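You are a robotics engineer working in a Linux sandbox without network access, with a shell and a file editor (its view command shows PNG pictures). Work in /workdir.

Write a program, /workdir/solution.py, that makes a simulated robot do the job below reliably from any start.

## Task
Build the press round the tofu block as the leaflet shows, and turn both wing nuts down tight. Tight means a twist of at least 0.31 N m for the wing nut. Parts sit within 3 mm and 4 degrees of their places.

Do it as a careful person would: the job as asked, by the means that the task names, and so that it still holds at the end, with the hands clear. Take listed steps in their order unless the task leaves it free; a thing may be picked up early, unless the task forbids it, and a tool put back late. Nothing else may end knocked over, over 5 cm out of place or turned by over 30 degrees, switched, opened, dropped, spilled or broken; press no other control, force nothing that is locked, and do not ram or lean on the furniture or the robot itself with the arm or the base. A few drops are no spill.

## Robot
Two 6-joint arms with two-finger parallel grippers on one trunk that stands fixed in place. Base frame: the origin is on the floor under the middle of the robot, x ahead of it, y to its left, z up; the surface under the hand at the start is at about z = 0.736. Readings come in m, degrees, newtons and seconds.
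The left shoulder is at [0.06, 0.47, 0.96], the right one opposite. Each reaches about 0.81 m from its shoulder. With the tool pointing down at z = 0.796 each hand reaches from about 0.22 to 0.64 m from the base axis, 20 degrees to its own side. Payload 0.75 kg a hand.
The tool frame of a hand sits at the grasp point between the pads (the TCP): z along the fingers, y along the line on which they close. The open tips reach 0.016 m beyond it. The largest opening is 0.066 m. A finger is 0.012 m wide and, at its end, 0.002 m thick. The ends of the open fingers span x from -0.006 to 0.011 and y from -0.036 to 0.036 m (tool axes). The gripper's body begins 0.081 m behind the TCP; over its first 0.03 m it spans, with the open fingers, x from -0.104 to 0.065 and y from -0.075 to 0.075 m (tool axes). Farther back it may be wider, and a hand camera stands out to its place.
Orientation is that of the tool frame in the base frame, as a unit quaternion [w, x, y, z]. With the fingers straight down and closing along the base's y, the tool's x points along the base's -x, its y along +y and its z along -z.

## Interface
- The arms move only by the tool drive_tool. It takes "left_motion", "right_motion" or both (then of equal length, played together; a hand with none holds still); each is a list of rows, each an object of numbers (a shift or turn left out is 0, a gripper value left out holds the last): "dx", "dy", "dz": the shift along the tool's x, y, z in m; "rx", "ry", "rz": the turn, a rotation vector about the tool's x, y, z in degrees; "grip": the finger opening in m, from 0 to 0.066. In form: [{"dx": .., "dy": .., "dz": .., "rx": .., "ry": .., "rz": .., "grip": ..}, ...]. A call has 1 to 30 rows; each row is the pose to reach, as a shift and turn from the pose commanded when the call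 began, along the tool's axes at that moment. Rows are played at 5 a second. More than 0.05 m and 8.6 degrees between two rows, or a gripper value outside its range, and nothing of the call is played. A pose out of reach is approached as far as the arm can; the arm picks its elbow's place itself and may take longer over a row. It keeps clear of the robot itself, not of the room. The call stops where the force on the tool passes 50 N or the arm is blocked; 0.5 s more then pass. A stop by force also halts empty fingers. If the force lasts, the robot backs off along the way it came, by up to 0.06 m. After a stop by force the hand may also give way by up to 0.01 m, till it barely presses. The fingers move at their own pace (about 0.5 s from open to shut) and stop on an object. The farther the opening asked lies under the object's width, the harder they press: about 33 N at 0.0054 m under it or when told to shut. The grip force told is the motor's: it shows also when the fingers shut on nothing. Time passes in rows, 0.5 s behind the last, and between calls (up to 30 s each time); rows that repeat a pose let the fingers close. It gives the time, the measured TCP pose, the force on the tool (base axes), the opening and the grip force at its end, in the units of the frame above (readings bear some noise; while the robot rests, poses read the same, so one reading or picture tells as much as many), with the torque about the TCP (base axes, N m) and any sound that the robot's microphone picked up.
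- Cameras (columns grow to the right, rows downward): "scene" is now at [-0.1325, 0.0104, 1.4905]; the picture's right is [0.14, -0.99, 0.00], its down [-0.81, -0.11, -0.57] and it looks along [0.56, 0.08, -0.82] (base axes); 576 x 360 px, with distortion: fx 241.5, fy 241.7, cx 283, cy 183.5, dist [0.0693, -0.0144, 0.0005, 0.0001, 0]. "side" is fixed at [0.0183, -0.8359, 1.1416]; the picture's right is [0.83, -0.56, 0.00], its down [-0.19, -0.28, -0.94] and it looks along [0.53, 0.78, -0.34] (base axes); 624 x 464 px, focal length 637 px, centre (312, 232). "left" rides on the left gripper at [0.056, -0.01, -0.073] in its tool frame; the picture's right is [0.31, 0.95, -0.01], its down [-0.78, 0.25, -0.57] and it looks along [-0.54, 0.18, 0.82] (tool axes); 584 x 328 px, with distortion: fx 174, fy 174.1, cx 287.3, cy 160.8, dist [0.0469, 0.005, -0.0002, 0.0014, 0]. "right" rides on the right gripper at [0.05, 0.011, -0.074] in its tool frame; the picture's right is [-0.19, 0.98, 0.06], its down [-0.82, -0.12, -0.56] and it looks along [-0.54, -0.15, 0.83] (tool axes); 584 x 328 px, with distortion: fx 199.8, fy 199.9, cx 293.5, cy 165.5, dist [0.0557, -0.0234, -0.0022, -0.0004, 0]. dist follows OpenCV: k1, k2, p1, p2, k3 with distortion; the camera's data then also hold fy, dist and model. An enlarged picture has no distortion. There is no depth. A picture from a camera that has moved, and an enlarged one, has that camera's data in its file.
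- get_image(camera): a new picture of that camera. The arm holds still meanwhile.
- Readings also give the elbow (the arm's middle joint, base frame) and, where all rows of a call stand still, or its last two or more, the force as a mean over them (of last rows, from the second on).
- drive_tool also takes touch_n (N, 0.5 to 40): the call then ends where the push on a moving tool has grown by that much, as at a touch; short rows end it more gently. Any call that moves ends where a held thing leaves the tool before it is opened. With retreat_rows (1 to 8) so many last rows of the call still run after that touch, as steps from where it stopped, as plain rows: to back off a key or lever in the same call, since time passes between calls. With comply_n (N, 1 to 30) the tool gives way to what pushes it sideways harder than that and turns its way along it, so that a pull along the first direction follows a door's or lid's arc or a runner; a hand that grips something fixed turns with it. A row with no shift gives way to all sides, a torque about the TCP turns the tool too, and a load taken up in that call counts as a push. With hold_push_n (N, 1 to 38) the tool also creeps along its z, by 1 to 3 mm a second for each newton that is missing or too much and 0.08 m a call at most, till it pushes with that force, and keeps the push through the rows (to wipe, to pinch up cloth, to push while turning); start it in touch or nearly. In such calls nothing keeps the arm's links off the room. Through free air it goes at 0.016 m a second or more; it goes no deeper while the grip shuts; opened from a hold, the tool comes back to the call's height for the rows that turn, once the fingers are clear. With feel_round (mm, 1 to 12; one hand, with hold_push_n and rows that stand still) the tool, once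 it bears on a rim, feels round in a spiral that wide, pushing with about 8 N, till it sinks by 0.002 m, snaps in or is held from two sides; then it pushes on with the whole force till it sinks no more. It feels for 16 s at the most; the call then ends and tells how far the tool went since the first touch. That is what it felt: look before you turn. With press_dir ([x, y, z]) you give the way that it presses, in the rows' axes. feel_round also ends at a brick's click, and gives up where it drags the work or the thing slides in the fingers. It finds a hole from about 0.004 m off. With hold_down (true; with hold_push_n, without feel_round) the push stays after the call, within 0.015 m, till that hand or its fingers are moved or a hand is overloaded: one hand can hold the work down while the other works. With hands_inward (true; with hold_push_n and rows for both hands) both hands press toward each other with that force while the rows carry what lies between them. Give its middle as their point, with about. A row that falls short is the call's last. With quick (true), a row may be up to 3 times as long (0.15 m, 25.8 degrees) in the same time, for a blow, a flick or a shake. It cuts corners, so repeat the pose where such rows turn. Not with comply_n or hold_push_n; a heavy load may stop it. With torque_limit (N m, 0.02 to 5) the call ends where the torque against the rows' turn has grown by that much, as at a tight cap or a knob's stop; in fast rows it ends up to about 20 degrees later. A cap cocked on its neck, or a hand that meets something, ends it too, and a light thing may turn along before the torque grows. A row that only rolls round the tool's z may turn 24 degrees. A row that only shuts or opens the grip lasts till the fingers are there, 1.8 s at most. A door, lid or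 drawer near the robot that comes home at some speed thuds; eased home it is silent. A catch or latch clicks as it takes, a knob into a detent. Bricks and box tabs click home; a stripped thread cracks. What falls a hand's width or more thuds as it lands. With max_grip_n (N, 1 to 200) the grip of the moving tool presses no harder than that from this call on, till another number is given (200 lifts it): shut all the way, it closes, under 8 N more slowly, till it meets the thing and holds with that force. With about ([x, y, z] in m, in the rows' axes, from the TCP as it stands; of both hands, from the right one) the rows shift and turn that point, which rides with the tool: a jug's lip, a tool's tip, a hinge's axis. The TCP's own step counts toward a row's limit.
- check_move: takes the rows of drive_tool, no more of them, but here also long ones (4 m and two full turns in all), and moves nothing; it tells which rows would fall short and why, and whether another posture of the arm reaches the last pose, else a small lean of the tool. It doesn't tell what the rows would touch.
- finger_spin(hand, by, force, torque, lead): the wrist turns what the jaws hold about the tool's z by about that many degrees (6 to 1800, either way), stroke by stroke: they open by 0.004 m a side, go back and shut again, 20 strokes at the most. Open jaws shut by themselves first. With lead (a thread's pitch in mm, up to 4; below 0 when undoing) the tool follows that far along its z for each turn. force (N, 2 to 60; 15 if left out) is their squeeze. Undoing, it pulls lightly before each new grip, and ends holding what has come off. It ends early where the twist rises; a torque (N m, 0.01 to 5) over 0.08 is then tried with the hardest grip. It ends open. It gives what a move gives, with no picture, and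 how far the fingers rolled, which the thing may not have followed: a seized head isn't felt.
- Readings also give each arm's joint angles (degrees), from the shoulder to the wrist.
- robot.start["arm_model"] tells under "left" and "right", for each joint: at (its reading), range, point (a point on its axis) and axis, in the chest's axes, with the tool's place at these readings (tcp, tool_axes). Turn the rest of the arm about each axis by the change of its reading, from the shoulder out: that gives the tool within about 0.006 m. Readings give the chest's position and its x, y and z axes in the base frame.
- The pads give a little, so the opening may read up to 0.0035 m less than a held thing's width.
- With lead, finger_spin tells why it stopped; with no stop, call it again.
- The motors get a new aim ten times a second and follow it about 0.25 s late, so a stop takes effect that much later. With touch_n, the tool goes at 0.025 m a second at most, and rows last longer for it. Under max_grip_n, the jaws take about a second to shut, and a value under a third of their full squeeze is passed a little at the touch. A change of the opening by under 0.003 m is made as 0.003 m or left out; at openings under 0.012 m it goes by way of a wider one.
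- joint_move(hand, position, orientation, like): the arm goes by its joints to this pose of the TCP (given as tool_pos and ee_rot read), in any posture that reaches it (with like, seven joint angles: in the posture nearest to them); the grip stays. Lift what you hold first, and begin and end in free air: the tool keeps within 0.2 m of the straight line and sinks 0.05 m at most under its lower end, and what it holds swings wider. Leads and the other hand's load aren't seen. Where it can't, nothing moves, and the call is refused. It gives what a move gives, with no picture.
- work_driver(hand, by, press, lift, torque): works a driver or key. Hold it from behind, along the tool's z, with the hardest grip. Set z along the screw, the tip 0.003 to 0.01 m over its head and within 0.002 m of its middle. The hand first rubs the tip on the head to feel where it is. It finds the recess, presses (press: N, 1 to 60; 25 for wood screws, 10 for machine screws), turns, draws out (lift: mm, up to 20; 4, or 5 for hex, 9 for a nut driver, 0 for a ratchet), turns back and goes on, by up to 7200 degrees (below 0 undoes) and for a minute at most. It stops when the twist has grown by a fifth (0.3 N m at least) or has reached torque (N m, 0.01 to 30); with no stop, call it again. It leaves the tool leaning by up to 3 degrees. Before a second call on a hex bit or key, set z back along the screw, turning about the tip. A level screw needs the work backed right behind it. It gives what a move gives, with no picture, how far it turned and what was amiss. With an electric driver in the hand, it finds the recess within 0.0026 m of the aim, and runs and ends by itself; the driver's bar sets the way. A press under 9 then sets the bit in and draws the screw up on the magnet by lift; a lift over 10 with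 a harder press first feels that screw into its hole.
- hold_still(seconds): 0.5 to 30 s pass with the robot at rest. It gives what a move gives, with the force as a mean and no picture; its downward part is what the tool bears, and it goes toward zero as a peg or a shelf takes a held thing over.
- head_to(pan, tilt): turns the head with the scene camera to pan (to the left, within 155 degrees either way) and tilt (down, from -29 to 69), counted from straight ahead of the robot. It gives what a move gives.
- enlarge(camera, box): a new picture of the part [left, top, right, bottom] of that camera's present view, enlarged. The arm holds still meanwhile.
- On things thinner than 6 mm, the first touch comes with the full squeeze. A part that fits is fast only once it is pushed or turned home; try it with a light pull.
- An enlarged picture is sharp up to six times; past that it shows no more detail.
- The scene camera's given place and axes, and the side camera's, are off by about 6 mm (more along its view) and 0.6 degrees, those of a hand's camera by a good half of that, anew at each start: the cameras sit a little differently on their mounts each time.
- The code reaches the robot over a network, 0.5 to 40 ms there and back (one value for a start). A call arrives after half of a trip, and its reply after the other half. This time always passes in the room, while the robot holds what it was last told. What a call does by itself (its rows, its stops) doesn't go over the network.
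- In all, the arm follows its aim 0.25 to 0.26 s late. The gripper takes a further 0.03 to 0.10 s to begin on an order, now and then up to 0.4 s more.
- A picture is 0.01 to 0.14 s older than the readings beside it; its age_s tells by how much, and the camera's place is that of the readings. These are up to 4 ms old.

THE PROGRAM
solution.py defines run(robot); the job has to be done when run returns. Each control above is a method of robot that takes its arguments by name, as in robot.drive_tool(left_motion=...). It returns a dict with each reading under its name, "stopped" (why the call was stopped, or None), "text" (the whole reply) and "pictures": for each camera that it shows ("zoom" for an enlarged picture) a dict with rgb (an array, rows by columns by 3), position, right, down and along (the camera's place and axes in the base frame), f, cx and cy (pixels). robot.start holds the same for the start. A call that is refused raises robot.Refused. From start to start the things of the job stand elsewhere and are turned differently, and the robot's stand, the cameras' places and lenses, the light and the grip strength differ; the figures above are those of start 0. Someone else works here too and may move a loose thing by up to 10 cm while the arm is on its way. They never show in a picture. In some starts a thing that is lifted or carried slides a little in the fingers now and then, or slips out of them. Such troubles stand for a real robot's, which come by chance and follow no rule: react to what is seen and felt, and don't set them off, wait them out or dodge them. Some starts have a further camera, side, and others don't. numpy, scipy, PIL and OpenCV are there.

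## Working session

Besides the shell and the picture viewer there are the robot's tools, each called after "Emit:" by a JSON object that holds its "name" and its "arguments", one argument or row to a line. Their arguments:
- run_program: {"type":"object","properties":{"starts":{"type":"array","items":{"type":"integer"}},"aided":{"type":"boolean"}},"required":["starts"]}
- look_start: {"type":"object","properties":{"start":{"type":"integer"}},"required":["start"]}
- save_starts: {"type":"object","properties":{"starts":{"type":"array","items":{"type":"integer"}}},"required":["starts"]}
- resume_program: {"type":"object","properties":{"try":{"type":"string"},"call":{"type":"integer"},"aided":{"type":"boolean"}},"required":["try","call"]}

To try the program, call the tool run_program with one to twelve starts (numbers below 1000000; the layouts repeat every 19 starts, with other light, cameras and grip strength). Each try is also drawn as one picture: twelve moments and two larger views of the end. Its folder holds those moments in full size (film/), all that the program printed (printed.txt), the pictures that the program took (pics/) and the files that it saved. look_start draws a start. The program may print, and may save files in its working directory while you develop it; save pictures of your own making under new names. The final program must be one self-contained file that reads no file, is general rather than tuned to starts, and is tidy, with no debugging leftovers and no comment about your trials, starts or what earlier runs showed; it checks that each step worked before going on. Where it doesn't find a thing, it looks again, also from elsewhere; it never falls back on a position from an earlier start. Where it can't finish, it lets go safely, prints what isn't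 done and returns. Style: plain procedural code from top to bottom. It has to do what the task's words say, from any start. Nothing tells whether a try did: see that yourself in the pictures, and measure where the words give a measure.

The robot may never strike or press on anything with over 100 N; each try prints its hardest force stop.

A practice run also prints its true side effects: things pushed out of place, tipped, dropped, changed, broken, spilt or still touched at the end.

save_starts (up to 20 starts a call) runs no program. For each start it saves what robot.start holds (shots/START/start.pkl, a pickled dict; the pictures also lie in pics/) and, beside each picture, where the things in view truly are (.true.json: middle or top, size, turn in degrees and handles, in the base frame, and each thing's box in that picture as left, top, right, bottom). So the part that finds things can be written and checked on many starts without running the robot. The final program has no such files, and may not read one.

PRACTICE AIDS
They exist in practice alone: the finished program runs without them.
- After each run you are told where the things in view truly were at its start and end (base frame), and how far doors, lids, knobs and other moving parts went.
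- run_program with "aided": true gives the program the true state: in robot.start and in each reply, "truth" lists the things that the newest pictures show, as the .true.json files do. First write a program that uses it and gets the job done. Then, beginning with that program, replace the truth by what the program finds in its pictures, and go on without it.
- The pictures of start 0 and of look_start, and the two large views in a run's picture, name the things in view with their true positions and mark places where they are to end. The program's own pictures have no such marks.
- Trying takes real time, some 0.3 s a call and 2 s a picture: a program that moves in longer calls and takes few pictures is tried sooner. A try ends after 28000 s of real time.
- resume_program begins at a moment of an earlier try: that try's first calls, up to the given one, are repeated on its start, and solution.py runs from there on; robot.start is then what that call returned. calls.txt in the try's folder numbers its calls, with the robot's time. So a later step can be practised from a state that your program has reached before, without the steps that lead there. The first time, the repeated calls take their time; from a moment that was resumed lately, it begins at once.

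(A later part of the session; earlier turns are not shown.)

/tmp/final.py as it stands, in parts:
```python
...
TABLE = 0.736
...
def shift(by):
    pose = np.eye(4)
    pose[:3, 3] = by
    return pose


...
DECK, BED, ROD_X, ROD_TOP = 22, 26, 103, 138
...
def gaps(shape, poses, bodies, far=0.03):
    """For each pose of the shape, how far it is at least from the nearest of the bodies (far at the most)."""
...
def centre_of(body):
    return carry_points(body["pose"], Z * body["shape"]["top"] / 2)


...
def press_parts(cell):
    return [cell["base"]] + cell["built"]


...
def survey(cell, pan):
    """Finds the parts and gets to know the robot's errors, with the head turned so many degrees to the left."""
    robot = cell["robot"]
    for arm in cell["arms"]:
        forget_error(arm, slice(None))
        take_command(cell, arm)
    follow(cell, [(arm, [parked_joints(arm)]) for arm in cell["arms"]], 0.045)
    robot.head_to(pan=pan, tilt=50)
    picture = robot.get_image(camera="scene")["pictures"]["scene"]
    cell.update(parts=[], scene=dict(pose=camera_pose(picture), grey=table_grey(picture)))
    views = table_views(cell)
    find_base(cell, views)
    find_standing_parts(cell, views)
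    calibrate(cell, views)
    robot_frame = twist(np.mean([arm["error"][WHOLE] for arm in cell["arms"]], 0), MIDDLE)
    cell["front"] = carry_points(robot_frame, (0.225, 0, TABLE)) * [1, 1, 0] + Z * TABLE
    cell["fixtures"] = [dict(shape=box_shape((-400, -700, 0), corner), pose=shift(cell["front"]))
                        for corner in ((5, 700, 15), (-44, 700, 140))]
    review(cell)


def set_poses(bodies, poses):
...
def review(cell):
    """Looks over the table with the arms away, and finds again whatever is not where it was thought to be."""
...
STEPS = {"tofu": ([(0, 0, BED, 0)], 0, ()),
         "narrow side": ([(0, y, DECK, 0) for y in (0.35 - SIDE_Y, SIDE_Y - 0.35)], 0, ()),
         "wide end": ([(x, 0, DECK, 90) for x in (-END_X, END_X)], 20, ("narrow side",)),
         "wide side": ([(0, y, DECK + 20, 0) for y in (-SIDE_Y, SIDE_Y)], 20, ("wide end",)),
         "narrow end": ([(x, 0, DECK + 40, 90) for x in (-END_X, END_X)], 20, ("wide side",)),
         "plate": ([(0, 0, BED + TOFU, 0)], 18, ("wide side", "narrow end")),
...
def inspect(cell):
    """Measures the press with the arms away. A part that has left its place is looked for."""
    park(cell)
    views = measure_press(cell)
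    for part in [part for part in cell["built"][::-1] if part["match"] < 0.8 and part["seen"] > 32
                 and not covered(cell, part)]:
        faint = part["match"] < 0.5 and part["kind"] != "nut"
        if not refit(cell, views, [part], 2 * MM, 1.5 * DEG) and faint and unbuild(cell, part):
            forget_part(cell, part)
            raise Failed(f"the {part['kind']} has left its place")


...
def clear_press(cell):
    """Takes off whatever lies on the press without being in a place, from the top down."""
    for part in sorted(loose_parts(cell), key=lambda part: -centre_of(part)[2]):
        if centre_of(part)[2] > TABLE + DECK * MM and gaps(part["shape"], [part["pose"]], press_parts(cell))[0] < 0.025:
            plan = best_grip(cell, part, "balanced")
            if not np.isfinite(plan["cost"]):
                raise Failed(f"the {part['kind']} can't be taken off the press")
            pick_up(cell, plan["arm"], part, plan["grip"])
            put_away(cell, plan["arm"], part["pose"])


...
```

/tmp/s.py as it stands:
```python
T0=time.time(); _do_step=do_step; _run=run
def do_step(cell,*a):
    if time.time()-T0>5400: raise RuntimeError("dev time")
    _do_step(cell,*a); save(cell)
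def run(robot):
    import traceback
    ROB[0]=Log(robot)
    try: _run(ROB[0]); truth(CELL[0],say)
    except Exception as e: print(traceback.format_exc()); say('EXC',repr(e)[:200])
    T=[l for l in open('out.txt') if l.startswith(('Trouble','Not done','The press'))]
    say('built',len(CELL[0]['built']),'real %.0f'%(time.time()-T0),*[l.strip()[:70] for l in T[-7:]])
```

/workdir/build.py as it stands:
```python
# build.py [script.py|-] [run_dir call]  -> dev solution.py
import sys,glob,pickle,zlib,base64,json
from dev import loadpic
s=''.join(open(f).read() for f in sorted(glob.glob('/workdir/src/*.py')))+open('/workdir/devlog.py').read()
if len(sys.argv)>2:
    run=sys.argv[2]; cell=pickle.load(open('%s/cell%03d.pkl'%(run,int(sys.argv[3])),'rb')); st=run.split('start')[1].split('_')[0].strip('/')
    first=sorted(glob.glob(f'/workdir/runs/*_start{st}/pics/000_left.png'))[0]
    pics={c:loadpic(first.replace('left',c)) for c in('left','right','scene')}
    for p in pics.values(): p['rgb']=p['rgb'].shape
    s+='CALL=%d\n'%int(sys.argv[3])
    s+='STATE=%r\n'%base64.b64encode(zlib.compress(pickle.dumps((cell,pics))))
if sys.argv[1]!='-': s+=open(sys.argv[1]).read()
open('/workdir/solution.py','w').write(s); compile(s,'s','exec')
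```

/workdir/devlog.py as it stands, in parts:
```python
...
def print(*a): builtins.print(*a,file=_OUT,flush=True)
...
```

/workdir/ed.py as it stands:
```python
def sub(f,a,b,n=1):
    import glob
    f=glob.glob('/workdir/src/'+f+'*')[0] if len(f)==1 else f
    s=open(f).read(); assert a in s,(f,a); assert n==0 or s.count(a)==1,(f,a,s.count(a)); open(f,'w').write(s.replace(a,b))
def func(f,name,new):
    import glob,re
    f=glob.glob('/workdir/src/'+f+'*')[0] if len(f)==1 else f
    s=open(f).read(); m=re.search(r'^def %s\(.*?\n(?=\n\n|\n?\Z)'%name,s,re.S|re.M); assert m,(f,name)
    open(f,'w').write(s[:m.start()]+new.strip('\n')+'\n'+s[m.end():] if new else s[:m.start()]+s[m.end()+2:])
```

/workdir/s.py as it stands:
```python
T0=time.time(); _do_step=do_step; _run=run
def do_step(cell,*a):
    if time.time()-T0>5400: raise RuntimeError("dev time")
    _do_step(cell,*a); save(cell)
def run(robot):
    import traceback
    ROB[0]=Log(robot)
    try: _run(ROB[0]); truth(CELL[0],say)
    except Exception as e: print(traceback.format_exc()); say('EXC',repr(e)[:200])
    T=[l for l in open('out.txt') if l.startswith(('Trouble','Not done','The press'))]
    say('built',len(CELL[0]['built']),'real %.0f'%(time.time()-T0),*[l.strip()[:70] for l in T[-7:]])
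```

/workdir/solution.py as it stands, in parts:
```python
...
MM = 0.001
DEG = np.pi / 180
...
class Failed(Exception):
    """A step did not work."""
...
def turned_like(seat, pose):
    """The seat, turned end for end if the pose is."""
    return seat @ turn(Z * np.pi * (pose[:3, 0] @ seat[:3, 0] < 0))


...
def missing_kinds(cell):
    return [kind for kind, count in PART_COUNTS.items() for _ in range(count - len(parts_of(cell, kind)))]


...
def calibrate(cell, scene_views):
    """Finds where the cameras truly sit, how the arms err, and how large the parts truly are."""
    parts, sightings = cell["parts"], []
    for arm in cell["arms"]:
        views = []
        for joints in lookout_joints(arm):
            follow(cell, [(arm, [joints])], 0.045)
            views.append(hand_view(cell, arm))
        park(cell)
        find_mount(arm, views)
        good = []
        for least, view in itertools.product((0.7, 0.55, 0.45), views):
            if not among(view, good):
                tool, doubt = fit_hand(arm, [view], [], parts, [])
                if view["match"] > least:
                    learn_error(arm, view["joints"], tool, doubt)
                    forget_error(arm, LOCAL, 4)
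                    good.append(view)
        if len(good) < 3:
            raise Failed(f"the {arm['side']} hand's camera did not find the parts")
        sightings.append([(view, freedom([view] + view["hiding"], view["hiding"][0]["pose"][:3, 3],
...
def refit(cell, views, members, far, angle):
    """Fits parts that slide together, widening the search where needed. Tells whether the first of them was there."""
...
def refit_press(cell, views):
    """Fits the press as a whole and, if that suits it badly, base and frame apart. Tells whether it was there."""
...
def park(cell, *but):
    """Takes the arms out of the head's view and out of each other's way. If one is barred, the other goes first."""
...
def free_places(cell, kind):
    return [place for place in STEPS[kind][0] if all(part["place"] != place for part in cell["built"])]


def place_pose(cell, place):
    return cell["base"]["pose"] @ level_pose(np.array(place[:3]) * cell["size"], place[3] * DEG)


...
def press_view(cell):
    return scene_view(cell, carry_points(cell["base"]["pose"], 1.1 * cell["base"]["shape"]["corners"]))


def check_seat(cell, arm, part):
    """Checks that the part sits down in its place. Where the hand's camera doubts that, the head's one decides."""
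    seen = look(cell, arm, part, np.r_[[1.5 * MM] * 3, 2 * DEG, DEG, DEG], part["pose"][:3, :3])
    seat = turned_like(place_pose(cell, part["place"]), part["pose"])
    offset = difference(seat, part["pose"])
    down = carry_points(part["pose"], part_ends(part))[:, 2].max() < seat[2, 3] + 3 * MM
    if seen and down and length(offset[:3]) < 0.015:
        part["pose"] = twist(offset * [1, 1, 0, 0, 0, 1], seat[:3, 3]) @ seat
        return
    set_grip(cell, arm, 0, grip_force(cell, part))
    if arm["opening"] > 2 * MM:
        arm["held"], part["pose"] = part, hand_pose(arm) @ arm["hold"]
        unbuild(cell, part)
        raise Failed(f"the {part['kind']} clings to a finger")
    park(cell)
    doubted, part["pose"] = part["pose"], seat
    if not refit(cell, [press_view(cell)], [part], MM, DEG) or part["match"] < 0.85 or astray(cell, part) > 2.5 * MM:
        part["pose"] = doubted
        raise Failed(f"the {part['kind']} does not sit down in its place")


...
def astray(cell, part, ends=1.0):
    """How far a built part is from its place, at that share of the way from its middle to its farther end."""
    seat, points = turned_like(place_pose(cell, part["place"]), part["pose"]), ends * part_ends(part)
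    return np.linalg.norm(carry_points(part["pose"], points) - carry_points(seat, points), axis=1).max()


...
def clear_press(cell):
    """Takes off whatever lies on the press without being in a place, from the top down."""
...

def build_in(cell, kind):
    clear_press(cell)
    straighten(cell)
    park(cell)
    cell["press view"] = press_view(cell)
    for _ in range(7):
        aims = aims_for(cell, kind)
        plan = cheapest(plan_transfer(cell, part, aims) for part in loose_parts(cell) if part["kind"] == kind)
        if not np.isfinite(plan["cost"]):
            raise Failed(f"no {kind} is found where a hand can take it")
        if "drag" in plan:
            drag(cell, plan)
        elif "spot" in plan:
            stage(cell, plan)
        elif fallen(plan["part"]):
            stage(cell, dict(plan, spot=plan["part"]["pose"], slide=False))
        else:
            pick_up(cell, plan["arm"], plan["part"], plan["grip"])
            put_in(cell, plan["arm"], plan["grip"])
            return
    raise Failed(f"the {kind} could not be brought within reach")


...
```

```bash
cd /workdir; export PYTHONPATH=$PYTHONPATH:/workdir
cat > /tmp/e.py <<'EOF'
from ed import *
sub('k','''    park(cell)
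    doubted, part["pose"] = part["pose"], seat
    if not refit(cell, [press_view(cell)], [part], MM, DEG) or part["match"] < 0.85 or astray(cell, part) > 2.5 * MM:
        part["pose"] = doubted
        raise''','''    if not seen_in_place(cell, part, 0.85, 2.5 * MM):
        raise''')
sub('k','''def check_seat(cell, arm, part):''','''def seen_in_place(cell, part, least_match, leeway):
    """Tells whether the head's camera shows the part in its place. If not, the part keeps the pose that it had."""
    park(cell)
    views, before = [press_view(cell)], part["pose"]
    refit_press(cell, views)
    part["pose"] = turned_like(place_pose(cell, part["place"]), before)
    there = refit(cell, views, [part], MM, DEG) and part["match"] > least_match and astray(cell, part) < leeway
    print('   IN PLACE', part['kind'], there, '%.2f/%d %.1f' % (part['match'], part['seen'], astray(cell, part) / MM))
    if not there:
        part["pose"] = before
    return there


def check_seat(cell, arm, part):''')
sub('k','''def build_in(cell, kind):
    clear_press(cell)
''','''def found_in_place(cell, kind):
    """Tells whether a part that was found nowhere else sits in a free place. It then counts as built."""
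    for place in free_places(cell, kind):
        part = dict(kind=kind, shape=cell["shapes"][kind], place=place, pose=place_pose(cell, place))
        if seen_in_place(cell, part, 0.75, 4 * MM) and part["seen"] > 25:
            cell["parts"].append(part)
            cell["built"].append(part)
            return True
    return False


def build_in(cell, kind):
    if kind != "nut" and kind in missing_kinds(cell) and found_in_place(cell, kind):
        return
    clear_press(cell)
''')
EOF
python /tmp/e.py
cat > s3.py <<'EOF'
_check_seat=check_seat; FORCED=[]
def check_seat(cell,arm,part):
    _check_seat(cell,arm,part)
    k=part['kind']; odd=abs(cell['size']/MM-0.94)>0.012
    if k in ('bar','collar','plate'):
        P=part['pose']; seen_in_place(cell,part,.85,2.5*MM) if odd or len(cell['built'])==12 else None
        if odd and k not in FORCED: FORCED.append(k); raise Failed('forced doubt '+k)
EOF
cat s.py | sed 's/    if time.time()-T0>5400/    if a[0]=="nut" or time.time()-T0>5400/' >> s3.py; python build.py s3.py; python lint.py solution.py | head
```

```text
UNDEFINED STATE in new_cell
UNUSED begin
unused local check_seat {'P'}
DUPLICATE make_view
DUPLICATE new_cell
DUPLICATE do_step
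DUPLICATE check_seat
DUPLICATE run
DUPLICATE find_near
DUPLICATE fit_hand
```

Emit:
{"name": "run_program", "arguments": {
  "starts": [260,256,266],
  "aided": true
}}

```text
start 260: the program ran to its end; ended at 1403 s after 792 calls; force stops 0; side effects: none; picture: runs/059_start260/film.png
truly, at the start (base frame, m): press base middle [0.489, -0.04, 0.813], turned -99.0 degrees; tofu block middle [0.704, -0.099, 0.771], turned 97.0 degrees; narrow side board middle [0.369, 0.066, 0.757], turned -61.0 degrees; narrow side board middle [0.48, 0.195, 0.757], turned -125.0 degrees; wide end board middle [0.597, -0.202, 0.767], turned 16.0 degrees; wide end board middle [0.425, -0.282, 0.767], turned 0.0 degrees; wide side board middle [0.573, 0.209, 0.767], turned -80.0 degrees; wide side board middle [0.607, 0.206, 0.767], turned -78.0 degrees; narrow end board middle [0.511, -0.334, 0.757], turned -13.0 degrees; narrow end board middle [0.44, -0.232, 0.757], turned 1.0 degrees; pressing plate middle [0.709, -0.248, 0.764], turned -101.0 degrees; cross bar middle [0.672, 0.166, 0.756], turned -96.0 degrees; press collar middle [0.679, 0.321, 0.753], turned -76.0 degrees; press collar middle [0.492, 0.37, 0.753], turned -61.0 degrees; wing nut middle [0.516, -0.444, 0.757], turned -43.0 degrees; wing nut middle [0.636, -0.356, 0.757], turned -78.0 degrees
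truly, at the end (base frame, m): press base middle [0.345, -0.035, 0.813], turned -91.0 degrees; tofu block middle [0.346, -0.034, 0.791], turned 89.0 degrees; narrow side board middle [0.312, -0.035, 0.778], turned -91.0 degrees; narrow side board middle [0.377, -0.036, 0.778], turned -91.0 degrees; wide end board middle [0.346, 0.028, 0.787], turned -1.0 degrees; wide end board middle [0.344, -0.098, 0.787], turned 179.0 degrees; wide side board middle [0.312, -0.035, 0.806], turned -91.0 degrees; wide side board middle [0.378, -0.036, 0.806], turned -91.0 degrees; narrow end board middle [0.346, 0.028, 0.816], turned -1.0 degrees; narrow end board middle [0.344, -0.098, 0.816], turned -1.0 degrees; pressing plate middle [0.345, -0.034, 0.826], turned -91.0 degrees; cross bar middle [0.346, -0.035, 0.85], turned -90.0 degrees; press collar middle [0.344, -0.131, 0.864], turned -135.0 degrees; press collar middle [0.347, 0.062, 0.864], turned 22.0 degrees; wing nut middle [0.516, -0.444, 0.757], turned -43.0 degrees; wing nut middle [0.636, -0.356, 0.757], turned -78.0 degrees
EXC RuntimeError('dev time')
built 13 real 1452

start 256: the program ran to its end; ended at 2269 s after 1168 calls; force stops 0; side effects: none; picture: runs/059_start256/film.png
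truly, at the start (base frame, m): press base middle [0.473, -0.066, 0.81], turned -100.0 degrees; tofu block middle [0.639, -0.119, 0.765], turned 64.0 degrees; narrow side board middle [0.489, 0.181, 0.751], turned -71.0 degrees; narrow side board middle [0.43, 0.199, 0.751], turned -83.0 degrees; wide end board middle [0.433, -0.257, 0.761], turned -43.0 degrees; wide end board middle [0.541, -0.281, 0.761], turned -29.0 degrees; wide side board middle [0.582, 0.215, 0.761], turned -96.0 degrees; wide side board middle [0.635, 0.184, 0.761], turned -91.0 degrees; narrow end board middle [0.428, -0.321, 0.751], turned 0.0 degrees; narrow end board middle [0.438, -0.431, 0.751], turned 18.0 degrees; pressing plate middle [0.687, -0.298, 0.758], turned -88.0 degrees; cross bar middle [0.68, 0.176, 0.75], turned -91.0 degrees; press collar middle [0.503, 0.346, 0.746], turned -77.0 degrees; press collar middle [0.566, 0.383, 0.746], turned -89.0 degrees; wing nut middle [0.56, -0.485, 0.751], turned -85.0 degrees; wing nut middle [0.644, -0.414, 0.751], turned -48.0 degrees
truly, at the end (base frame, m): press base middle [0.354, -0.036, 0.81], turned -90.0 degrees; tofu block middle [0.353, -0.036, 0.787], turned 90.0 degrees; narrow side board middle [0.388, -0.037, 0.773], turned 90.0 degrees; narrow side board middle [0.318, -0.036, 0.773], turned 90.0 degrees; wide end board middle [0.353, -0.103, 0.783], turned 0.0 degrees; wide end board middle [0.353, 0.031, 0.783], turned 0.0 degrees; wide side board middle [0.318, -0.036, 0.803], turned -90.0 degrees; wide side board middle [0.388, -0.036, 0.803], turned -90.0 degrees; narrow end board middle [0.353, 0.031, 0.813], turned 180.0 degrees; narrow end board middle [0.353, -0.103, 0.813], turned 0.0 degrees; pressing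 plate middle [0.355, -0.036, 0.824], turned -90.0 degrees; cross bar middle [0.355, -0.037, 0.85], turned -90.0 degrees; press collar middle [0.353, 0.067, 0.864], turned -72.0 degrees; press collar middle [0.353, -0.14, 0.864], turned 166.0 degrees; wing nut middle [0.56, -0.485, 0.751], turned -85.0 degrees; wing nut middle [0.644, -0.414, 0.751], turned -48.0 degrees
EXC RuntimeError('dev time')
built 13 real 2265 Trouble: stopped in row 7 (left hand): the held thing left the tool; t Trouble: the narrow end is not where it was. Trouble: forced doubt plate. Trouble: forced doubt bar. Trouble: forced doubt collar.

start 266: the program ran to its end; ended at 5589 s after 2317 calls; force stops 0; side effects: none; picture: runs/059_start266/film.png
truly, at the start (base frame, m): press base middle [0.459, -0.061, 0.808], turned -88.0 degrees; tofu block middle [0.627, -0.06, 0.761], turned 99.0 degrees; narrow side board middle [0.411, 0.181, 0.747], turned -97.0 degrees; narrow side board middle [0.48, 0.213, 0.747], turned -110.0 degrees; wide end board middle [0.433, -0.247, 0.757], turned 7.0 degrees; wide end board middle [0.39, -0.29, 0.757], turned -25.0 degrees; wide side board middle [0.57, 0.168, 0.757], turned -94.0 degrees; wide side board middle [0.616, 0.169, 0.757], turned -90.0 degrees; narrow end board middle [0.426, -0.342, 0.747], turned 5.0 degrees; narrow end board middle [0.474, -0.399, 0.747], turned -6.0 degrees; pressing plate middle [0.624, -0.236, 0.754], turned -63.0 degrees; cross bar middle [0.69, 0.232, 0.746], turned -107.0 degrees; press collar middle [0.517, 0.362, 0.742], turned -59.0 degrees; press collar middle [0.544, 0.313, 0.742], turned -84.0 degrees; wing nut middle [0.487, -0.465, 0.747], turned -88.0 degrees; wing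 nut middle [0.627, -0.422, 0.747], turned -55.0 degrees
truly, at the end (base frame, m): press base middle [0.348, -0.039, 0.808], turned -90.0 degrees; tofu block middle [0.347, -0.04, 0.784], turned 90.0 degrees; narrow side board middle [0.383, -0.04, 0.769], turned 90.0 degrees; narrow side board middle [0.491, -0.036, 0.747], turned -94.0 degrees; wide end board middle [0.546, -0.227, 0.757], turned -10.0 degrees; wide end board middle [0.453, 0.058, 0.743], turned 96.0 degrees; wide side board middle [0.52, 0.032, 0.758], turned -97.0 degrees; wide side board middle [0.447, -0.251, 0.757], turned -88.0 degrees; narrow end board middle [0.229, -0.188, 0.743], turned -69.0 degrees; narrow end board middle [0.565, 0.097, 0.759], turned -6.0 degrees; pressing plate middle [0.446, -0.082, 0.754], turned -90.0 degrees; cross bar middle [0.69, 0.232, 0.746], turned -107.0 degrees; press collar middle [0.517, 0.362, 0.742], turned -59.0 degrees; press collar middle [0.544, 0.313, 0.742], turned -84.0 degrees; wing nut middle [0.487, -0.465, 0.747], turned -88.0 degrees; wing nut middle [0.627, -0.422, 0.747], turned -55.0 degrees
EXC RuntimeError('dev time')
built 2 real 5484 Trouble: forced doubt plate. Trouble: the tofu has left its place. Trouble: the wide end is not where it was. Trouble: the narrow side is not where it was. Trouble: stopped in row 4 (right hand): the held thing left the tool;
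```

```bash
cd /workdir; for s in 260 256; do echo == $s; grep -E "IN PLACE|PLACED (collar|bar|plate)|Trouble|CLEAR|NEAR.*True|DOUBT" runs/059_start$s/out.txt | cut -c1-140 | head -30; done; echo == 266; n=$(grep -n "forced doubt plate" runs/059_start266/out.txt | head -1 | cut -d: -f1); tail -n +$((n-4)) runs/059_start266/out.txt | grep -vE "sink|centre|grip " | cut -c1-220 | head -70
```

```text
== 260
   PLACED plate [ 0.1  0.4  0.1 -0.2  0.5 -0.4]
   PLACED bar [ 0.3 -0.5  0.4 -0.2 -0.1  0.1]
   PLACED collar [0.7 0.3 0.2 1.1 0.4 0.4]
   PLACED collar [-0.2  0.8  0.6  0.9  0.3 89.9]
   IN PLACE collar True 0.94/51 0.7
== 256
  [46] NEAR wide side [636. 184. 756.] True
  [62] NEAR bar [680. 176. 745.] True
Trouble: stopped in row 7 (left hand): the held thing left the tool; the commanded pose is now the measured one.
  [392] NEAR wide side [580. 216. 756.] True
  DOUBT narrow side 0.7810352410182831 78
Trouble: the narrow end is not where it was.
  [549] NEAR narrow end [ 348. -308.  746.] True
  DOUBT narrow side 0.7885744947678122 78
  DOUBT narrow side 0.7802934861486415 78
  DOUBT narrow side 0.7533212600863053 79
   PLACED plate [-0.   0.1 -0.4  0.3 -0.1 -0.2]
   IN PLACE plate True 0.99/94 0.4
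Trouble: forced doubt plate.
  [675] NEAR plate [408. -44. 753.] True
  DOUBT wide side 0.7911564745201758 133
  DOUBT narrow side 0.7412721564198719 78
CLEAR plate 0.0 right at [ 0.  0. 17.] tilt 0 lean 0 w24 o40
  DOUBT narrow side 0.7303296118555476 77
   PLACED plate [ 0.2  0.3 -0.3  0.5  0.3 -0.2]
   IN PLACE plate True 0.93/123 0.5
  DOUBT wide side 0.7616872421072862 135
   PLACED bar [ 0.1  0.3 -0.1 -0.1 -0.6  0.1]
   IN PLACE bar True 0.98/205 0.4
Trouble: forced doubt bar.
  DOUBT plate 0.719165558238366 123
  DOUBT narrow end 0.7346772148736935 81
  DOUBT narrow end 0.7249820519578941 75
  DOUBT wide side 0.6321377214212147 89
   IN PLACE bar True 0.98/203 1.5
   PLACED collar [-0.4  0.7  0.3  0.9  1.5 -0.3]
== 266
      opened 40.099999999999994
  [570] look plate m 0.98/205 views 0.96 0.96 hand [ 0.1  0.3  0.2 -0.1 -0.1  0. ] moved [-0.2 -0.7 -1.5  0.1 -0.7 -0.1]
   PLACED plate [ 0.1 -0.5 -0.3  0.6 -0.1 -0.1]
   IN PLACE plate True 1.00/122 0.7
Trouble: forced doubt plate.
  review
  near plate 0.96/77 [393.6 -56.2  13.8] [-89.8   0.3  19.7]
  [589] NEAR plate [412.  -40.  753.5] False
  near plate 0.84/102 [368.3  19.1  34.9] [ 1.7 10.4 92.1]
  [601] NEAR plate [384.   20.  764.3] False
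  near plate 0.68/82 [359.7 -95.6  33.9] [ 9.9  4.9 87.3]
  [612] NEAR plate [ 380.  -112.   764.3] False
  near plate 0.93/24 [400.6 -76.3  17.5] [91.6  0.   0. ]
  [638] NEAR plate [320.   16.  764.3] False
  near plate 0.52/18 [ 366.  -115.9   17.5] [158.   0.   0.]
  [650] NEAR plate [ 240.  -196.   753.5] False
  near plate 0.35/331 [726.9  94.6  72.3] [10.4 38.1 26.8]
  [663] NEAR plate [732.  108.  764.3] False
  near plate 0.38/505 [ 761.7 -125.6   31.8] [-105.2   13.7   80.1]
  [689] NEAR plate [ 752.  -160.   764.3] False
  near plate 0.31/321 [ 792.8 -255.5   17.5] [85.2  0.   0. ]
  [702] NEAR plate [752.  -60.  764.3] False
  near plate 0.46/430 [ 758.  -244.9   44.5] [ 83.4   2.6 103.2]
  [714] NEAR plate [ 784.  -224.   764.3] False
  DOUBT wide side 0.6731210791439612 160
  DOUBT wide end 0.7050594654684653 34
  DOUBT tofu 0.0655786605598631 47
Trouble: the tofu has left its place.
  review wide end 0.89 [-0.5 -1.5 -2.1]
  near tofu 0.40/368 [520.9 -76.6  24.4] [-115.5    1.5   -8.7]
  [733] NEAR tofu [524.  -80.  756.6] False
  near tofu 0.55/377 [772.5  99.3  24.6] [86.  0.  0.]
  [746] NEAR tofu [764.   36.  761.7] False
  near tofu 0.46/410 [515.1 -89.4  24.6] [63.  0.  0.]
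  [757] NEAR tofu [ 468.  -124.   761.7] False
  near tofu 0.37/364 [513.7 -86.9  26.5] [ 64.7  -2.  114.1]
  [783] NEAR tofu [492.  -12.  761.7] False
  near tofu 0.60/314 [774.3  99.6  24.6] [86.1  0.   0. ]
  [796] NEAR tofu [724.  108.  761.7] False
  near tofu 0.62/19 [842.5  97.5  24.6] [43.3  0.   0. ]
  [807] NEAR tofu [ 352.  -396.   761.7] False
  near tofu 0.46/179 [770.7  69.1  24.6] [85.9  0.   0. ]
  [832] NEAR tofu [ 704.  -112.   756.6] False
  near tofu 0.44/407 [ 745.  -233.9   27.5] [ 85.1   2.2 -12.7]
  [844] NEAR tofu [ 748.  -232.   756.6] False
  near tofu 0.59/289 [754.8  -8.8  29.4] [ 87.3  -1.8 -32.5]
  [857] NEAR tofu [740.  -40.  756.6] False
  near plate 0.95/407 [354.9 -39.5  85.6] [89.9  0.1  0.2]
  [872] NEAR plate [412.  -40.  753.5] True
   IN PLACE tofu False 0.12/20 30.7
CLEAR wide side 5.7 left at [54.  0. 33.] tilt 0 lean -15 w12 o38
  [879] look wide side m 0.86/177 views 0.91 0.96 hand [ 0.1  0.1 -0.2 -0.   0.1  0. ] moved [-0.5 -0.1  0.   0.   0.   0.4]
  [879] look wide side m 0.86/177 views 0.91 0.96 hand [ 0.1  0.1 -0.2 -0.   0.1  0. ] moved [-0.5 -0.1  0.   0.   0.   0.4]
  [879] look wide side m 0.63/187 views 0.80 0.91 hand [-0.1  0.1 -0.1 -0.   0.1 -0. ] moved [-13.4  21.9   0.    0.    0.    0.9]
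  [879] look wide side m 0.67/198 views 0.89 0.92 hand [ 0.1  0.2 -0.2 -0.   0.1  0. ] moved [ -0.4 -10.2   0.    0.    0.    0.4]
   pick miss [-0.1  0.2  0.3 -0.5  0.1 -0.2] opening 12.1 of 12.357070743140266
  [887] ['heard: thud']
  [889] look wide side m 0.87/198 views 0.73 0.88 hand [ 0.1 -0.  -0.1 -0.1  0.3 -0.1] moved [ 0.  -0.6  0.4 -1.6  2.2  0.3]
  [889] look wide side m 0.87/197 views 0.75 0.89 hand [-0.8 -0.1  0.3 -0.1  0.3  0.2] moved [-0.  -0.5  0.5 -1.5  2.2  0.3]
  [889] look wide side m 0.65/189 views 0.66 0.85 hand [-0.7 -0.6  0.3  0.   0.2  0.4] moved [-1.9 22.3  1.   1.1  3.3  2.3]
  [889] look wide side m 0.66/198 views 0.70 0.82 hand [-1.5 -0.4 -0.3  0.2  0.1  0.3] moved [-1.6 -9.1  4.2 -2.6  3.1  0.4]
   spot 4.311580499732813 True [455.  25.   0.] [91.  0.  0.]
  [892] look wide side m 0.90/224 views 0.86 0.70 hand [ 0.2 -0.   0.6 -0.1  0.   0.1] moved [-0.1  0.2  0.2  0.1 -0.8 -0.2]
      opened 37.199999999999996
CLEAR wide side 5.4 right at [-21.   0.  33.] tilt 0 lean 15 w12 o38
  [906] look wide side m 0.53/152 views 0.53 0.71 hand [-0.5  0.2  0.1  0.   0.   0. ] moved [ 4.5  0.8  0.   0.   0.  -0.1]
  [906] look wide side m 0.98/134 views 0.59 0.74 hand [-0.5  0.2  0.   0.   0.   0.1] moved [7.4 0.7 0.  0.  0.  1.8]
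   pick miss [ 0.1 -0.7 -0.8  0.3  0.  -0.1] opening 11.6 of 12.357070743140266
  [915] look wide side m 0.86/189 views 0.82 0.76 hand [-1.3  1.   1.2  0.  -0.2  0.1] moved [ 1.2 -0.5  1.2 -0.1 -2.9 -0.1]
  [915] look wide side m 0.85/189 views 0.83 0.75 hand [-1.4  0.9  1.2  0.  -0.3  0.1] moved [ 1.2 -0.4  1.3 -0.1 -3.  -0. ]
```

```bash
cd /workdir; export PYTHONPATH=$PYTHONPATH:/workdir
cat > /tmp/e.py <<'EOF'
from ed import *
func('k','found_in_place','')
sub('k','''    if kind != "nut" and kind in missing_kinds(cell) and found_in_place(cell, kind):
        return
''','')
sub('k','''def check_seat(cell, arm, part):''','''def find_in_place(cell, least_match, leeway):
    """Looks whether a missing part of the kind that is due sits in a free place. If so, it counts as built."""
    kind = next((kind for kind in STEPS if free_places(cell, kind)), "nut")
    for place in free_places(cell, kind) if kind != "nut" else ():
        part = dict(kind=kind, shape=cell["shapes"][kind], place=place, pose=place_pose(cell, place))
        if kind in missing_kinds(cell) and seen_in_place(cell, part, least_match, leeway) and part["seen"] > 25:
            cell["parts"].append(part)
            cell["built"].append(part)


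def check_seat(cell, arm, part):''')
sub('n','''    review(cell)
    inspect(cell)
''','''    find_in_place(cell, 0.88, 2.5 * MM)
    review(cell)
    find_in_place(cell, 0.75, 4 * MM)
    inspect(cell)
''')
sub('k','''    """Measures the press with the arms away. A part that has left its place is looked for."""''','''    """Measures the press with the arms away. A part that doesn't show has left, unless a missing one may hide it."""''')
sub('k','''and part["kind"] != "nut"
        print('  DOUBT''','''and part["kind"] != "nut" and not missing_kinds(cell)
        print('  DOUBT''')
sub('k','''        if centre_of(part)[2] > TABLE + DECK * MM and gaps(part["shape"], [part["pose"]], press_parts(cell))[0] < 0.025:
''','''        height = centre_of(part)[2] - TABLE - DECK * MM
        if height > 0 and gaps(part["shape"], [shift(-Z * height) @ part["pose"]], [cell["base"]])[0] < 0.025:
''')
EOF
python /tmp/e.py; python final.py /tmp/f_c.py; python lint.py /tmp/f_c.py; awk 'length>120' /tmp/f_c.py; diff final_b.txt /tmp/f_c.py
cat > s3.py <<'EOF'
_check_seat=check_seat; FORCED=[]; _pick_up=pick_up
def check_seat(cell,arm,part):
    _check_seat(cell,arm,part)
    if part['place'] not in FORCED: FORCED.append(part['place']); raise Failed('forced doubt '+part['kind'])
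_build_in=build_in
def build_in(cell,kind):
    for place in free_places(cell,kind):
        print('EMPTY TEST'); seen_in_place(cell,dict(kind=kind,shape=cell["shapes"][kind],place=place,pose=place_pose(cell,place)),.75,4*MM)
    _build_in(cell,kind)
EOF
cat s.py | sed 's/    if time.time()-T0>5400/    if a[0]=="nut" or time.time()-T0>3300/; s/T\[-7:\]/T if "forced" not in l/' >> s3.py; python build.py s3.py
```

```text
2293a2294,2315
> def seen_in_place(cell, part, least_match, leeway):
>     """Tells whether the head's camera shows the part in its place. If not, the part keeps the pose that it had."""
>     park(cell)
>     views, before = [press_view(cell)], part["pose"]
>     refit_press(cell, views)
>     part["pose"] = turned_like(place_pose(cell, part["place"]), before)
>     there = refit(cell, views, [part], MM, DEG) and part["match"] > least_match and astray(cell, part) < leeway
>     if not there:
>         part["pose"] = before
>     return there
> 
> 
> def find_in_place(cell, least_match, leeway):
>     """Looks whether a missing part of the kind that is due sits in a free place. If so, it counts as built."""
>     kind = next((kind for kind in STEPS if free_places(cell, kind)), "nut")
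>     for place in free_places(cell, kind) if kind != "nut" else ():
>         part = dict(kind=kind, shape=cell["shapes"][kind], place=place, pose=place_pose(cell, place))
>         if kind in missing_kinds(cell) and seen_in_place(cell, part, least_match, leeway) and part["seen"] > 25:
>             cell["parts"].append(part)
>             cell["built"].append(part)
> 
> 
2308,2311c2330
<     park(cell)
<     doubted, part["pose"] = part["pose"], seat
<     if not refit(cell, [press_view(cell)], [part], MM, DEG) or part["match"] < 0.85 or astray(cell, part) > 2.5 * MM:
<         part["pose"] = doubted
---
>     if not seen_in_place(cell, part, 0.85, 2.5 * MM):
2391c2410
<     """Measures the press with the arms away. A part that has left its place is looked for."""
---
>     """Measures the press with the arms away. A part that doesn't show has left, unless a missing one may hide it."""
2396c2415
<         faint = part["match"] < 0.5 and part["kind"] != "nut"
---
>         faint = part["match"] < 0.5 and part["kind"] != "nut" and not missing_kinds(cell)
2434c2453,2454
<         if centre_of(part)[2] > TABLE + DECK * MM and gaps(part["shape"], [part["pose"]], press_parts(cell))[0] < 0.025:
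---
>         height = centre_of(part)[2] - TABLE - DECK * MM
>         if height > 0 and gaps(part["shape"], [shift(-Z * height) @ part["pose"]], [cell["base"]])[0] < 0.025:
2787a2808
>     find_in_place(cell, 0.88, 2.5 * MM)
2788a2810
>     find_in_place(cell, 0.75, 4 * MM)
```

Emit:
{"name": "run_program", "arguments": {
  "starts": [266,260,259,267],
  "aided": true
}}

```text
start 266: the program ran to its end; ended at 630 s after 377 calls; force stops 0; side effects: none; picture: runs/060_start266/film.png
truly, at the start (base frame, m): press base middle [0.459, -0.061, 0.808], turned -88.0 degrees; tofu block middle [0.627, -0.06, 0.761], turned 99.0 degrees; narrow side board middle [0.411, 0.181, 0.747], turned -97.0 degrees; narrow side board middle [0.48, 0.213, 0.747], turned -110.0 degrees; wide end board middle [0.433, -0.247, 0.757], turned 7.0 degrees; wide end board middle [0.39, -0.29, 0.757], turned -25.0 degrees; wide side board middle [0.57, 0.168, 0.757], turned -94.0 degrees; wide side board middle [0.616, 0.169, 0.757], turned -90.0 degrees; narrow end board middle [0.426, -0.342, 0.747], turned 5.0 degrees; narrow end board middle [0.474, -0.399, 0.747], turned -6.0 degrees; pressing plate middle [0.624, -0.236, 0.754], turned -63.0 degrees; cross bar middle [0.69, 0.232, 0.746], turned -107.0 degrees; press collar middle [0.517, 0.362, 0.742], turned -59.0 degrees; press collar middle [0.544, 0.313, 0.742], turned -84.0 degrees; wing nut middle [0.487, -0.465, 0.747], turned -88.0 degrees; wing nut middle [0.627, -0.422, 0.747], turned -55.0 degrees
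truly, at the end (base frame, m): press base middle [0.35, -0.04, 0.808], turned -90.0 degrees; tofu block middle [0.349, -0.041, 0.784], turned 90.0 degrees; narrow side board middle [0.314, -0.041, 0.769], turned 90.0 degrees; narrow side board middle [0.386, -0.04, 0.769], turned 90.0 degrees; wide end board middle [0.35, -0.11, 0.78], turned 0.0 degrees; wide end board middle [0.349, 0.028, 0.78], turned -180.0 degrees; wide side board middle [0.314, -0.041, 0.8], turned -90.0 degrees; wide side board middle [0.616, 0.169, 0.757], turned -90.0 degrees; narrow end board middle [0.426, -0.342, 0.747], turned 5.0 degrees; narrow end board middle [0.474, -0.399, 0.747], turned -6.0 degrees; pressing plate middle [0.624, -0.236, 0.754], turned -63.0 degrees; cross bar middle [0.69, 0.232, 0.746], turned -107.0 degrees; press collar middle [0.517, 0.362, 0.742], turned -59.0 degrees; press collar middle [0.544, 0.313, 0.742], turned -84.0 degrees; wing nut middle [0.487, -0.465, 0.747], turned -88.0 degrees; wing nut middle [0.627, -0.422, 0.747], turned -55.0 degrees
   TRUE yaw -90.0 t 1.4 ns 1.1 ns 0.5 we 1.1 we 1.4 ws 1.3
built 5 real 689 Not done: wide side, narrow end, plate, bar, collar, nut, dish, tighte

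start 260: the program ran to its end; ended at 1041 s after 618 calls; force stops 0; side effects: none; picture: runs/060_start260/film.png
truly, at the start (base frame, m): press base middle [0.489, -0.04, 0.813], turned -99.0 degrees; tofu block middle [0.704, -0.099, 0.771], turned 97.0 degrees; narrow side board middle [0.369, 0.066, 0.757], turned -61.0 degrees; narrow side board middle [0.48, 0.195, 0.757], turned -125.0 degrees; wide end board middle [0.597, -0.202, 0.767], turned 16.0 degrees; wide end board middle [0.425, -0.282, 0.767], turned 0.0 degrees; wide side board middle [0.573, 0.209, 0.767], turned -80.0 degrees; wide side board middle [0.607, 0.206, 0.767], turned -78.0 degrees; narrow end board middle [0.511, -0.334, 0.757], turned -13.0 degrees; narrow end board middle [0.44, -0.232, 0.757], turned 1.0 degrees; pressing plate middle [0.709, -0.248, 0.764], turned -101.0 degrees; cross bar middle [0.672, 0.166, 0.756], turned -96.0 degrees; press collar middle [0.679, 0.321, 0.753], turned -76.0 degrees; press collar middle [0.492, 0.37, 0.753], turned -61.0 degrees; wing nut middle [0.516, -0.444, 0.757], turned -43.0 degrees; wing nut middle [0.636, -0.356, 0.757], turned -78.0 degrees
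truly, at the end (base frame, m): press base middle [0.347, -0.037, 0.813], turned -91.0 degrees; tofu block middle [0.347, -0.038, 0.791], turned 89.0 degrees; narrow side board middle [0.313, -0.037, 0.778], turned -91.0 degrees; narrow side board middle [0.379, -0.038, 0.778], turned -91.0 degrees; wide end board middle [0.347, 0.025, 0.787], turned -1.0 degrees; wide end board middle [0.345, -0.101, 0.787], turned 179.0 degrees; wide side board middle [0.313, -0.037, 0.806], turned -91.0 degrees; wide side board middle [0.379, -0.038, 0.806], turned -91.0 degrees; narrow end board middle [0.348, 0.025, 0.816], turned -1.0 degrees; narrow end board middle [0.344, -0.101, 0.816], turned -1.0 degrees; pressing plate middle [0.709, -0.248, 0.764], turned -101.0 degrees; cross bar middle [0.672, 0.166, 0.756], turned -96.0 degrees; press collar middle [0.679, 0.321, 0.753], turned -76.0 degrees; press collar middle [0.492, 0.37, 0.753], turned -61.0 degrees; wing nut middle [0.516, -0.444, 0.757], turned -43.0 degrees; wing nut middle [0.636, -0.356, 0.757], turned -78.0 degrees
   TRUE yaw -91.0 t 1.1 ns 1.6 ns 0.8 we 1.5 we 1.4 ws 1.3 ws 1.1 ne 1.0 ne 2.2
built 8 real 1060 Not done: narrow end, plate, bar, collar, nut, dish, tightening, the d

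start 259: the program ran to its end; ended at 1106 s after 654 calls; force stops 0; side effects: none; picture: runs/060_start259/film.png
truly, at the start (base frame, m): press base middle [0.484, -0.07, 0.817], turned -88.0 degrees; tofu block middle [0.681, -0.057, 0.77], turned -89.0 degrees; narrow side board middle [0.362, 0.138, 0.755], turned -93.0 degrees; narrow side board middle [0.423, 0.211, 0.755], turned -67.0 degrees; wide end board middle [0.489, -0.255, 0.765], turned 2.0 degrees; wide end board middle [0.523, -0.296, 0.765], turned -1.0 degrees; wide side board middle [0.578, 0.206, 0.765], turned -101.0 degrees; wide side board middle [0.632, 0.17, 0.765], turned -98.0 degrees; narrow end board middle [0.499, -0.334, 0.755], turned 10.0 degrees; narrow end board middle [0.461, -0.437, 0.755], turned 20.0 degrees; pressing plate middle [0.694, -0.305, 0.762], turned -94.0 degrees; cross bar middle [0.703, 0.191, 0.754], turned -105.0 degrees; press collar middle [0.471, 0.354, 0.75], turned -102.0 degrees; press collar middle [0.54, 0.36, 0.75], turned -84.0 degrees; wing nut middle [0.565, -0.482, 0.755], turned -55.0 degrees; wing nut middle [0.675, -0.427, 0.755], turned -66.0 degrees
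truly, at the end (base frame, m): press base middle [0.352, -0.034, 0.817], turned -90.0 degrees; tofu block middle [0.352, -0.033, 0.793], turned -91.0 degrees; narrow side board middle [0.388, -0.034, 0.778], turned 90.0 degrees; narrow side board middle [0.314, -0.033, 0.778], turned -90.0 degrees; wide end board middle [0.35, -0.104, 0.789], turned 180.0 degrees; wide end board middle [0.351, 0.037, 0.789], turned 180.0 degrees; wide side board middle [0.314, -0.034, 0.81], turned -90.0 degrees; wide side board middle [0.388, -0.034, 0.81], turned -90.0 degrees; narrow end board middle [0.505, -0.327, 0.755], turned 12.0 degrees; narrow end board middle [0.351, -0.105, 0.82], turned -1.0 degrees; pressing plate middle [0.694, -0.305, 0.762], turned -94.0 degrees; cross bar middle [0.703, 0.191, 0.754], turned -105.0 degrees; press collar middle [0.471, 0.354, 0.75], turned -102.0 degrees; press collar middle [0.54, 0.36, 0.75], turned -84.0 degrees; wing nut middle [0.565, -0.482, 0.755], turned -55.0 degrees; wing nut middle [0.675, -0.427, 0.755], turned -66.0 degrees
   TRUE yaw -90.0 t 1.2 ns 1.0 ns 2.1 we 2.2 we 1.5 ws 1.5 ws 1.2 ne 1.5
built 8 real 1130 Trouble: the narrow end sits badly in the fingers. Not done: narrow end, plate, bar, collar, nut, dish, tightening, the d

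start 267: the program ran to its end; ended at 658 s after 390 calls; force stops 0; side effects: none; picture: runs/060_start267/film.png
truly, at the start (base frame, m): press base middle [0.482, -0.063, 0.823], turned -101.0 degrees; tofu block middle [0.67, -0.082, 0.774], turned 102.0 degrees; narrow side board middle [0.451, 0.187, 0.759], turned -87.0 degrees; narrow side board middle [0.527, 0.252, 0.759], turned -100.0 degrees; wide end board middle [0.526, -0.24, 0.77], turned 2.0 degrees; wide end board middle [0.466, -0.296, 0.77], turned -13.0 degrees; wide side board middle [0.583, 0.189, 0.77], turned -97.0 degrees; wide side board middle [0.638, 0.149, 0.77], turned -90.0 degrees; narrow end board middle [0.516, -0.34, 0.759], turned 10.0 degrees; narrow end board middle [0.614, -0.387, 0.759], turned -6.0 degrees; pressing plate middle [0.646, -0.292, 0.766], turned -105.0 degrees; cross bar middle [0.721, 0.155, 0.758], turned -95.0 degrees; press collar middle [0.642, 0.281, 0.753], turned -95.0 degrees; press collar middle [0.728, 0.327, 0.753], turned -49.0 degrees; wing nut middle [0.702, -0.362, 0.759], turned -64.0 degrees; wing nut middle [0.614, -0.439, 0.759], turned -96.0 degrees
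truly, at the end (base frame, m): press base middle [0.338, -0.038, 0.823], turned -90.0 degrees; tofu block middle [0.338, -0.039, 0.798], turned 90.0 degrees; narrow side board middle [0.375, -0.037, 0.783], turned -90.0 degrees; narrow side board middle [0.3, -0.038, 0.783], turned -90.0 degrees; wide end board middle [0.337, -0.11, 0.793], turned -180.0 degrees; wide end board middle [0.337, 0.035, 0.793], turned 0.0 degrees; wide side board middle [0.375, -0.038, 0.815], turned -90.0 degrees; wide side board middle [0.638, 0.149, 0.77], turned -90.0 degrees; narrow end board middle [0.516, -0.34, 0.759], turned 10.0 degrees; narrow end board middle [0.614, -0.387, 0.759], turned -6.0 degrees; pressing plate middle [0.646, -0.292, 0.766], turned -105.0 degrees; cross bar middle [0.721, 0.155, 0.758], turned -95.0 degrees; press collar middle [0.642, 0.281, 0.753], turned -95.0 degrees; press collar middle [0.728, 0.327, 0.753], turned -49.0 degrees; wing nut middle [0.702, -0.362, 0.759], turned -64.0 degrees; wing nut middle [0.614, -0.439, 0.759], turned -96.0 degrees
   TRUE yaw -90.0 t 1.0 ns 1.1 ns 0.5 we 1.1 we 1.1 ws 1.0
built 5 real 733 Not done: wide side, narrow end, plate, bar, collar, nut, dish, tighte
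```

```bash
cd /workdir; for s in 266 260 259 267; do echo == $s; grep -E "IN PLACE|EMPTY|Trouble|CLEAR|NEAR.*True" runs/060_start$s/out.txt | awk '/EMPTY/{e=1;next} {printf "%s%s |", (e?" empty:":""), $0; e=0} /Trouble/{printf "\n"}' | sed 's/   IN PLACE//g' | cut -c1-260; echo; done
```

```text
== 266
 empty: tofu False 0.70/121 0.0 |Trouble: forced doubt tofu. |
 tofu True 0.93/122 0.2 | empty: narrow side False 0.70/46 0.0 | empty: narrow side False 0.70/158 0.0 |Trouble: forced doubt narrow side. |
 narrow side True 1.00/46 0.8 | empty: narrow side False 0.70/158 0.0 |Trouble: forced doubt narrow side. |
 narrow side True 1.00/149 1.1 | empty: wide end False 0.70/107 0.0 | empty: wide end False 0.70/107 0.0 |Trouble: forced doubt wide end. |
 wide end True 0.95/92 0.7 | empty: wide end False 0.70/109 0.0 |Trouble: forced doubt wide end. |
 wide end True 0.95/108 1.4 | empty: wide side False 0.70/115 0.0 | empty: wide side False 0.70/197 0.0 |Trouble: forced doubt wide side. |

== 260
 empty: tofu False 0.70/135 0.0 |Trouble: forced doubt tofu. |
 tofu True 0.92/139 0.4 | empty: narrow side False 0.70/82 0.0 | empty: narrow side False 0.70/187 0.0 |Trouble: forced doubt narrow side. |
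 narrow side False 0.70/93 0.0 | narrow side True 1.00/185 0.5 | empty: narrow side False 0.70/62 0.0 |Trouble: forced doubt narrow side. |
 narrow side False 0.99/67 2.8 |  [259] NEAR narrow side [ 388.  -100.   741.6] True | empty: narrow side True 0.99/67 2.8 |CLEAR narrow side 0.8 right at [-75.   0.  12.] tilt 0 lean 12 w11 o19 | empty: wide end False 0.70/120 0.0 | empty: wide end False 0.70
 wide end True 0.94/115 0.9 | empty: wide end False 0.70/121 0.0 |Trouble: forced doubt wide end. |
 wide end True 0.96/118 1.6 | empty: wide side False 0.70/145 0.0 | empty: wide side False 0.70/195 0.0 |Trouble: forced doubt wide side. |
 wide side False 0.70/143 0.0 | wide side True 1.00/187 1.4 | empty: wide side False 0.70/143 0.0 |Trouble: forced doubt wide side. |
 wide side True 0.99/150 0.8 | empty: narrow end False 0.70/104 0.0 | empty: narrow end False 0.79/79 35.8 |Trouble: forced doubt narrow end. |
 narrow end True 0.95/96 1.7 | empty: narrow end False 0.79/106 35.7 |Trouble: forced doubt narrow end. |

== 259
 empty: tofu False 0.70/137 0.0 |Trouble: forced doubt tofu. |
 tofu True 0.92/137 1.6 | empty: narrow side False 0.70/53 0.0 | empty: narrow side False 0.70/187 0.0 |Trouble: forced doubt narrow side. |
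 narrow side False 0.70/88 0.0 | narrow side False 1.00/187 3.7 |  [208] NEAR narrow side [332.  -72.  742.3] True | empty: narrow side False 0.70/54 0.0 | empty: narrow side True 1.00/187 3.7 |CLEAR narrow side 1.0 right at [83. -0. 15.] tilt 0 lean 12 w12 o2
 narrow side True 0.93/65 1.3 | empty: narrow side False 0.70/187 0.0 | empty: wide end False 0.70/112 0.0 | empty: wide end False 0.70/111 0.0 |Trouble: forced doubt wide end. |
 wide end True 0.93/111 1.2 | empty: wide end False 0.70/105 0.0 |Trouble: forced doubt wide end. |
 wide end True 0.94/114 1.4 | empty: wide side False 0.70/145 0.0 | empty: wide side False 0.70/194 0.0 |Trouble: forced doubt wide side. |
 wide side False 0.70/144 0.0 | wide side True 1.00/187 0.4 | empty: wide side False 0.70/144 0.0 |Trouble: forced doubt wide side. |
 wide side True 0.99/151 1.1 | empty: narrow end False 0.70/93 0.0 | empty: narrow end False 0.78/94 39.9 |Trouble: forced doubt narrow end. |
 narrow end True 0.99/88 0.2 | empty: narrow end False 0.77/96 39.9 |Trouble: the narrow end sits badly in the fingers. |
built 8 real 1130 Trouble: the narrow end sits badly in the fingers. Not done: narrow end, plate, bar, collar, nut, dish, tightening, the d |

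== 267
 empty: tofu False 0.70/137 0.0 |Trouble: forced doubt tofu. |
 tofu True 0.92/137 0.5 | empty: narrow side False 0.70/62 0.0 | empty: narrow side False 0.70/187 0.0 |Trouble: forced doubt narrow side. |
 narrow side True 0.97/67 0.8 | empty: narrow side False 0.70/187 0.0 |Trouble: forced doubt narrow side. |
 narrow side True 0.99/187 1.7 | empty: wide end False 0.70/117 0.0 | empty: wide end False 0.70/114 0.0 |Trouble: forced doubt wide end. |
 wide end True 0.95/104 0.3 | empty: wide end False 0.70/111 0.0 |Trouble: forced doubt wide end. |
 wide end True 0.95/115 0.8 | empty: wide side False 0.70/147 0.0 | empty: wide side False 0.70/195 0.0 |Trouble: forced doubt wide side. |
```

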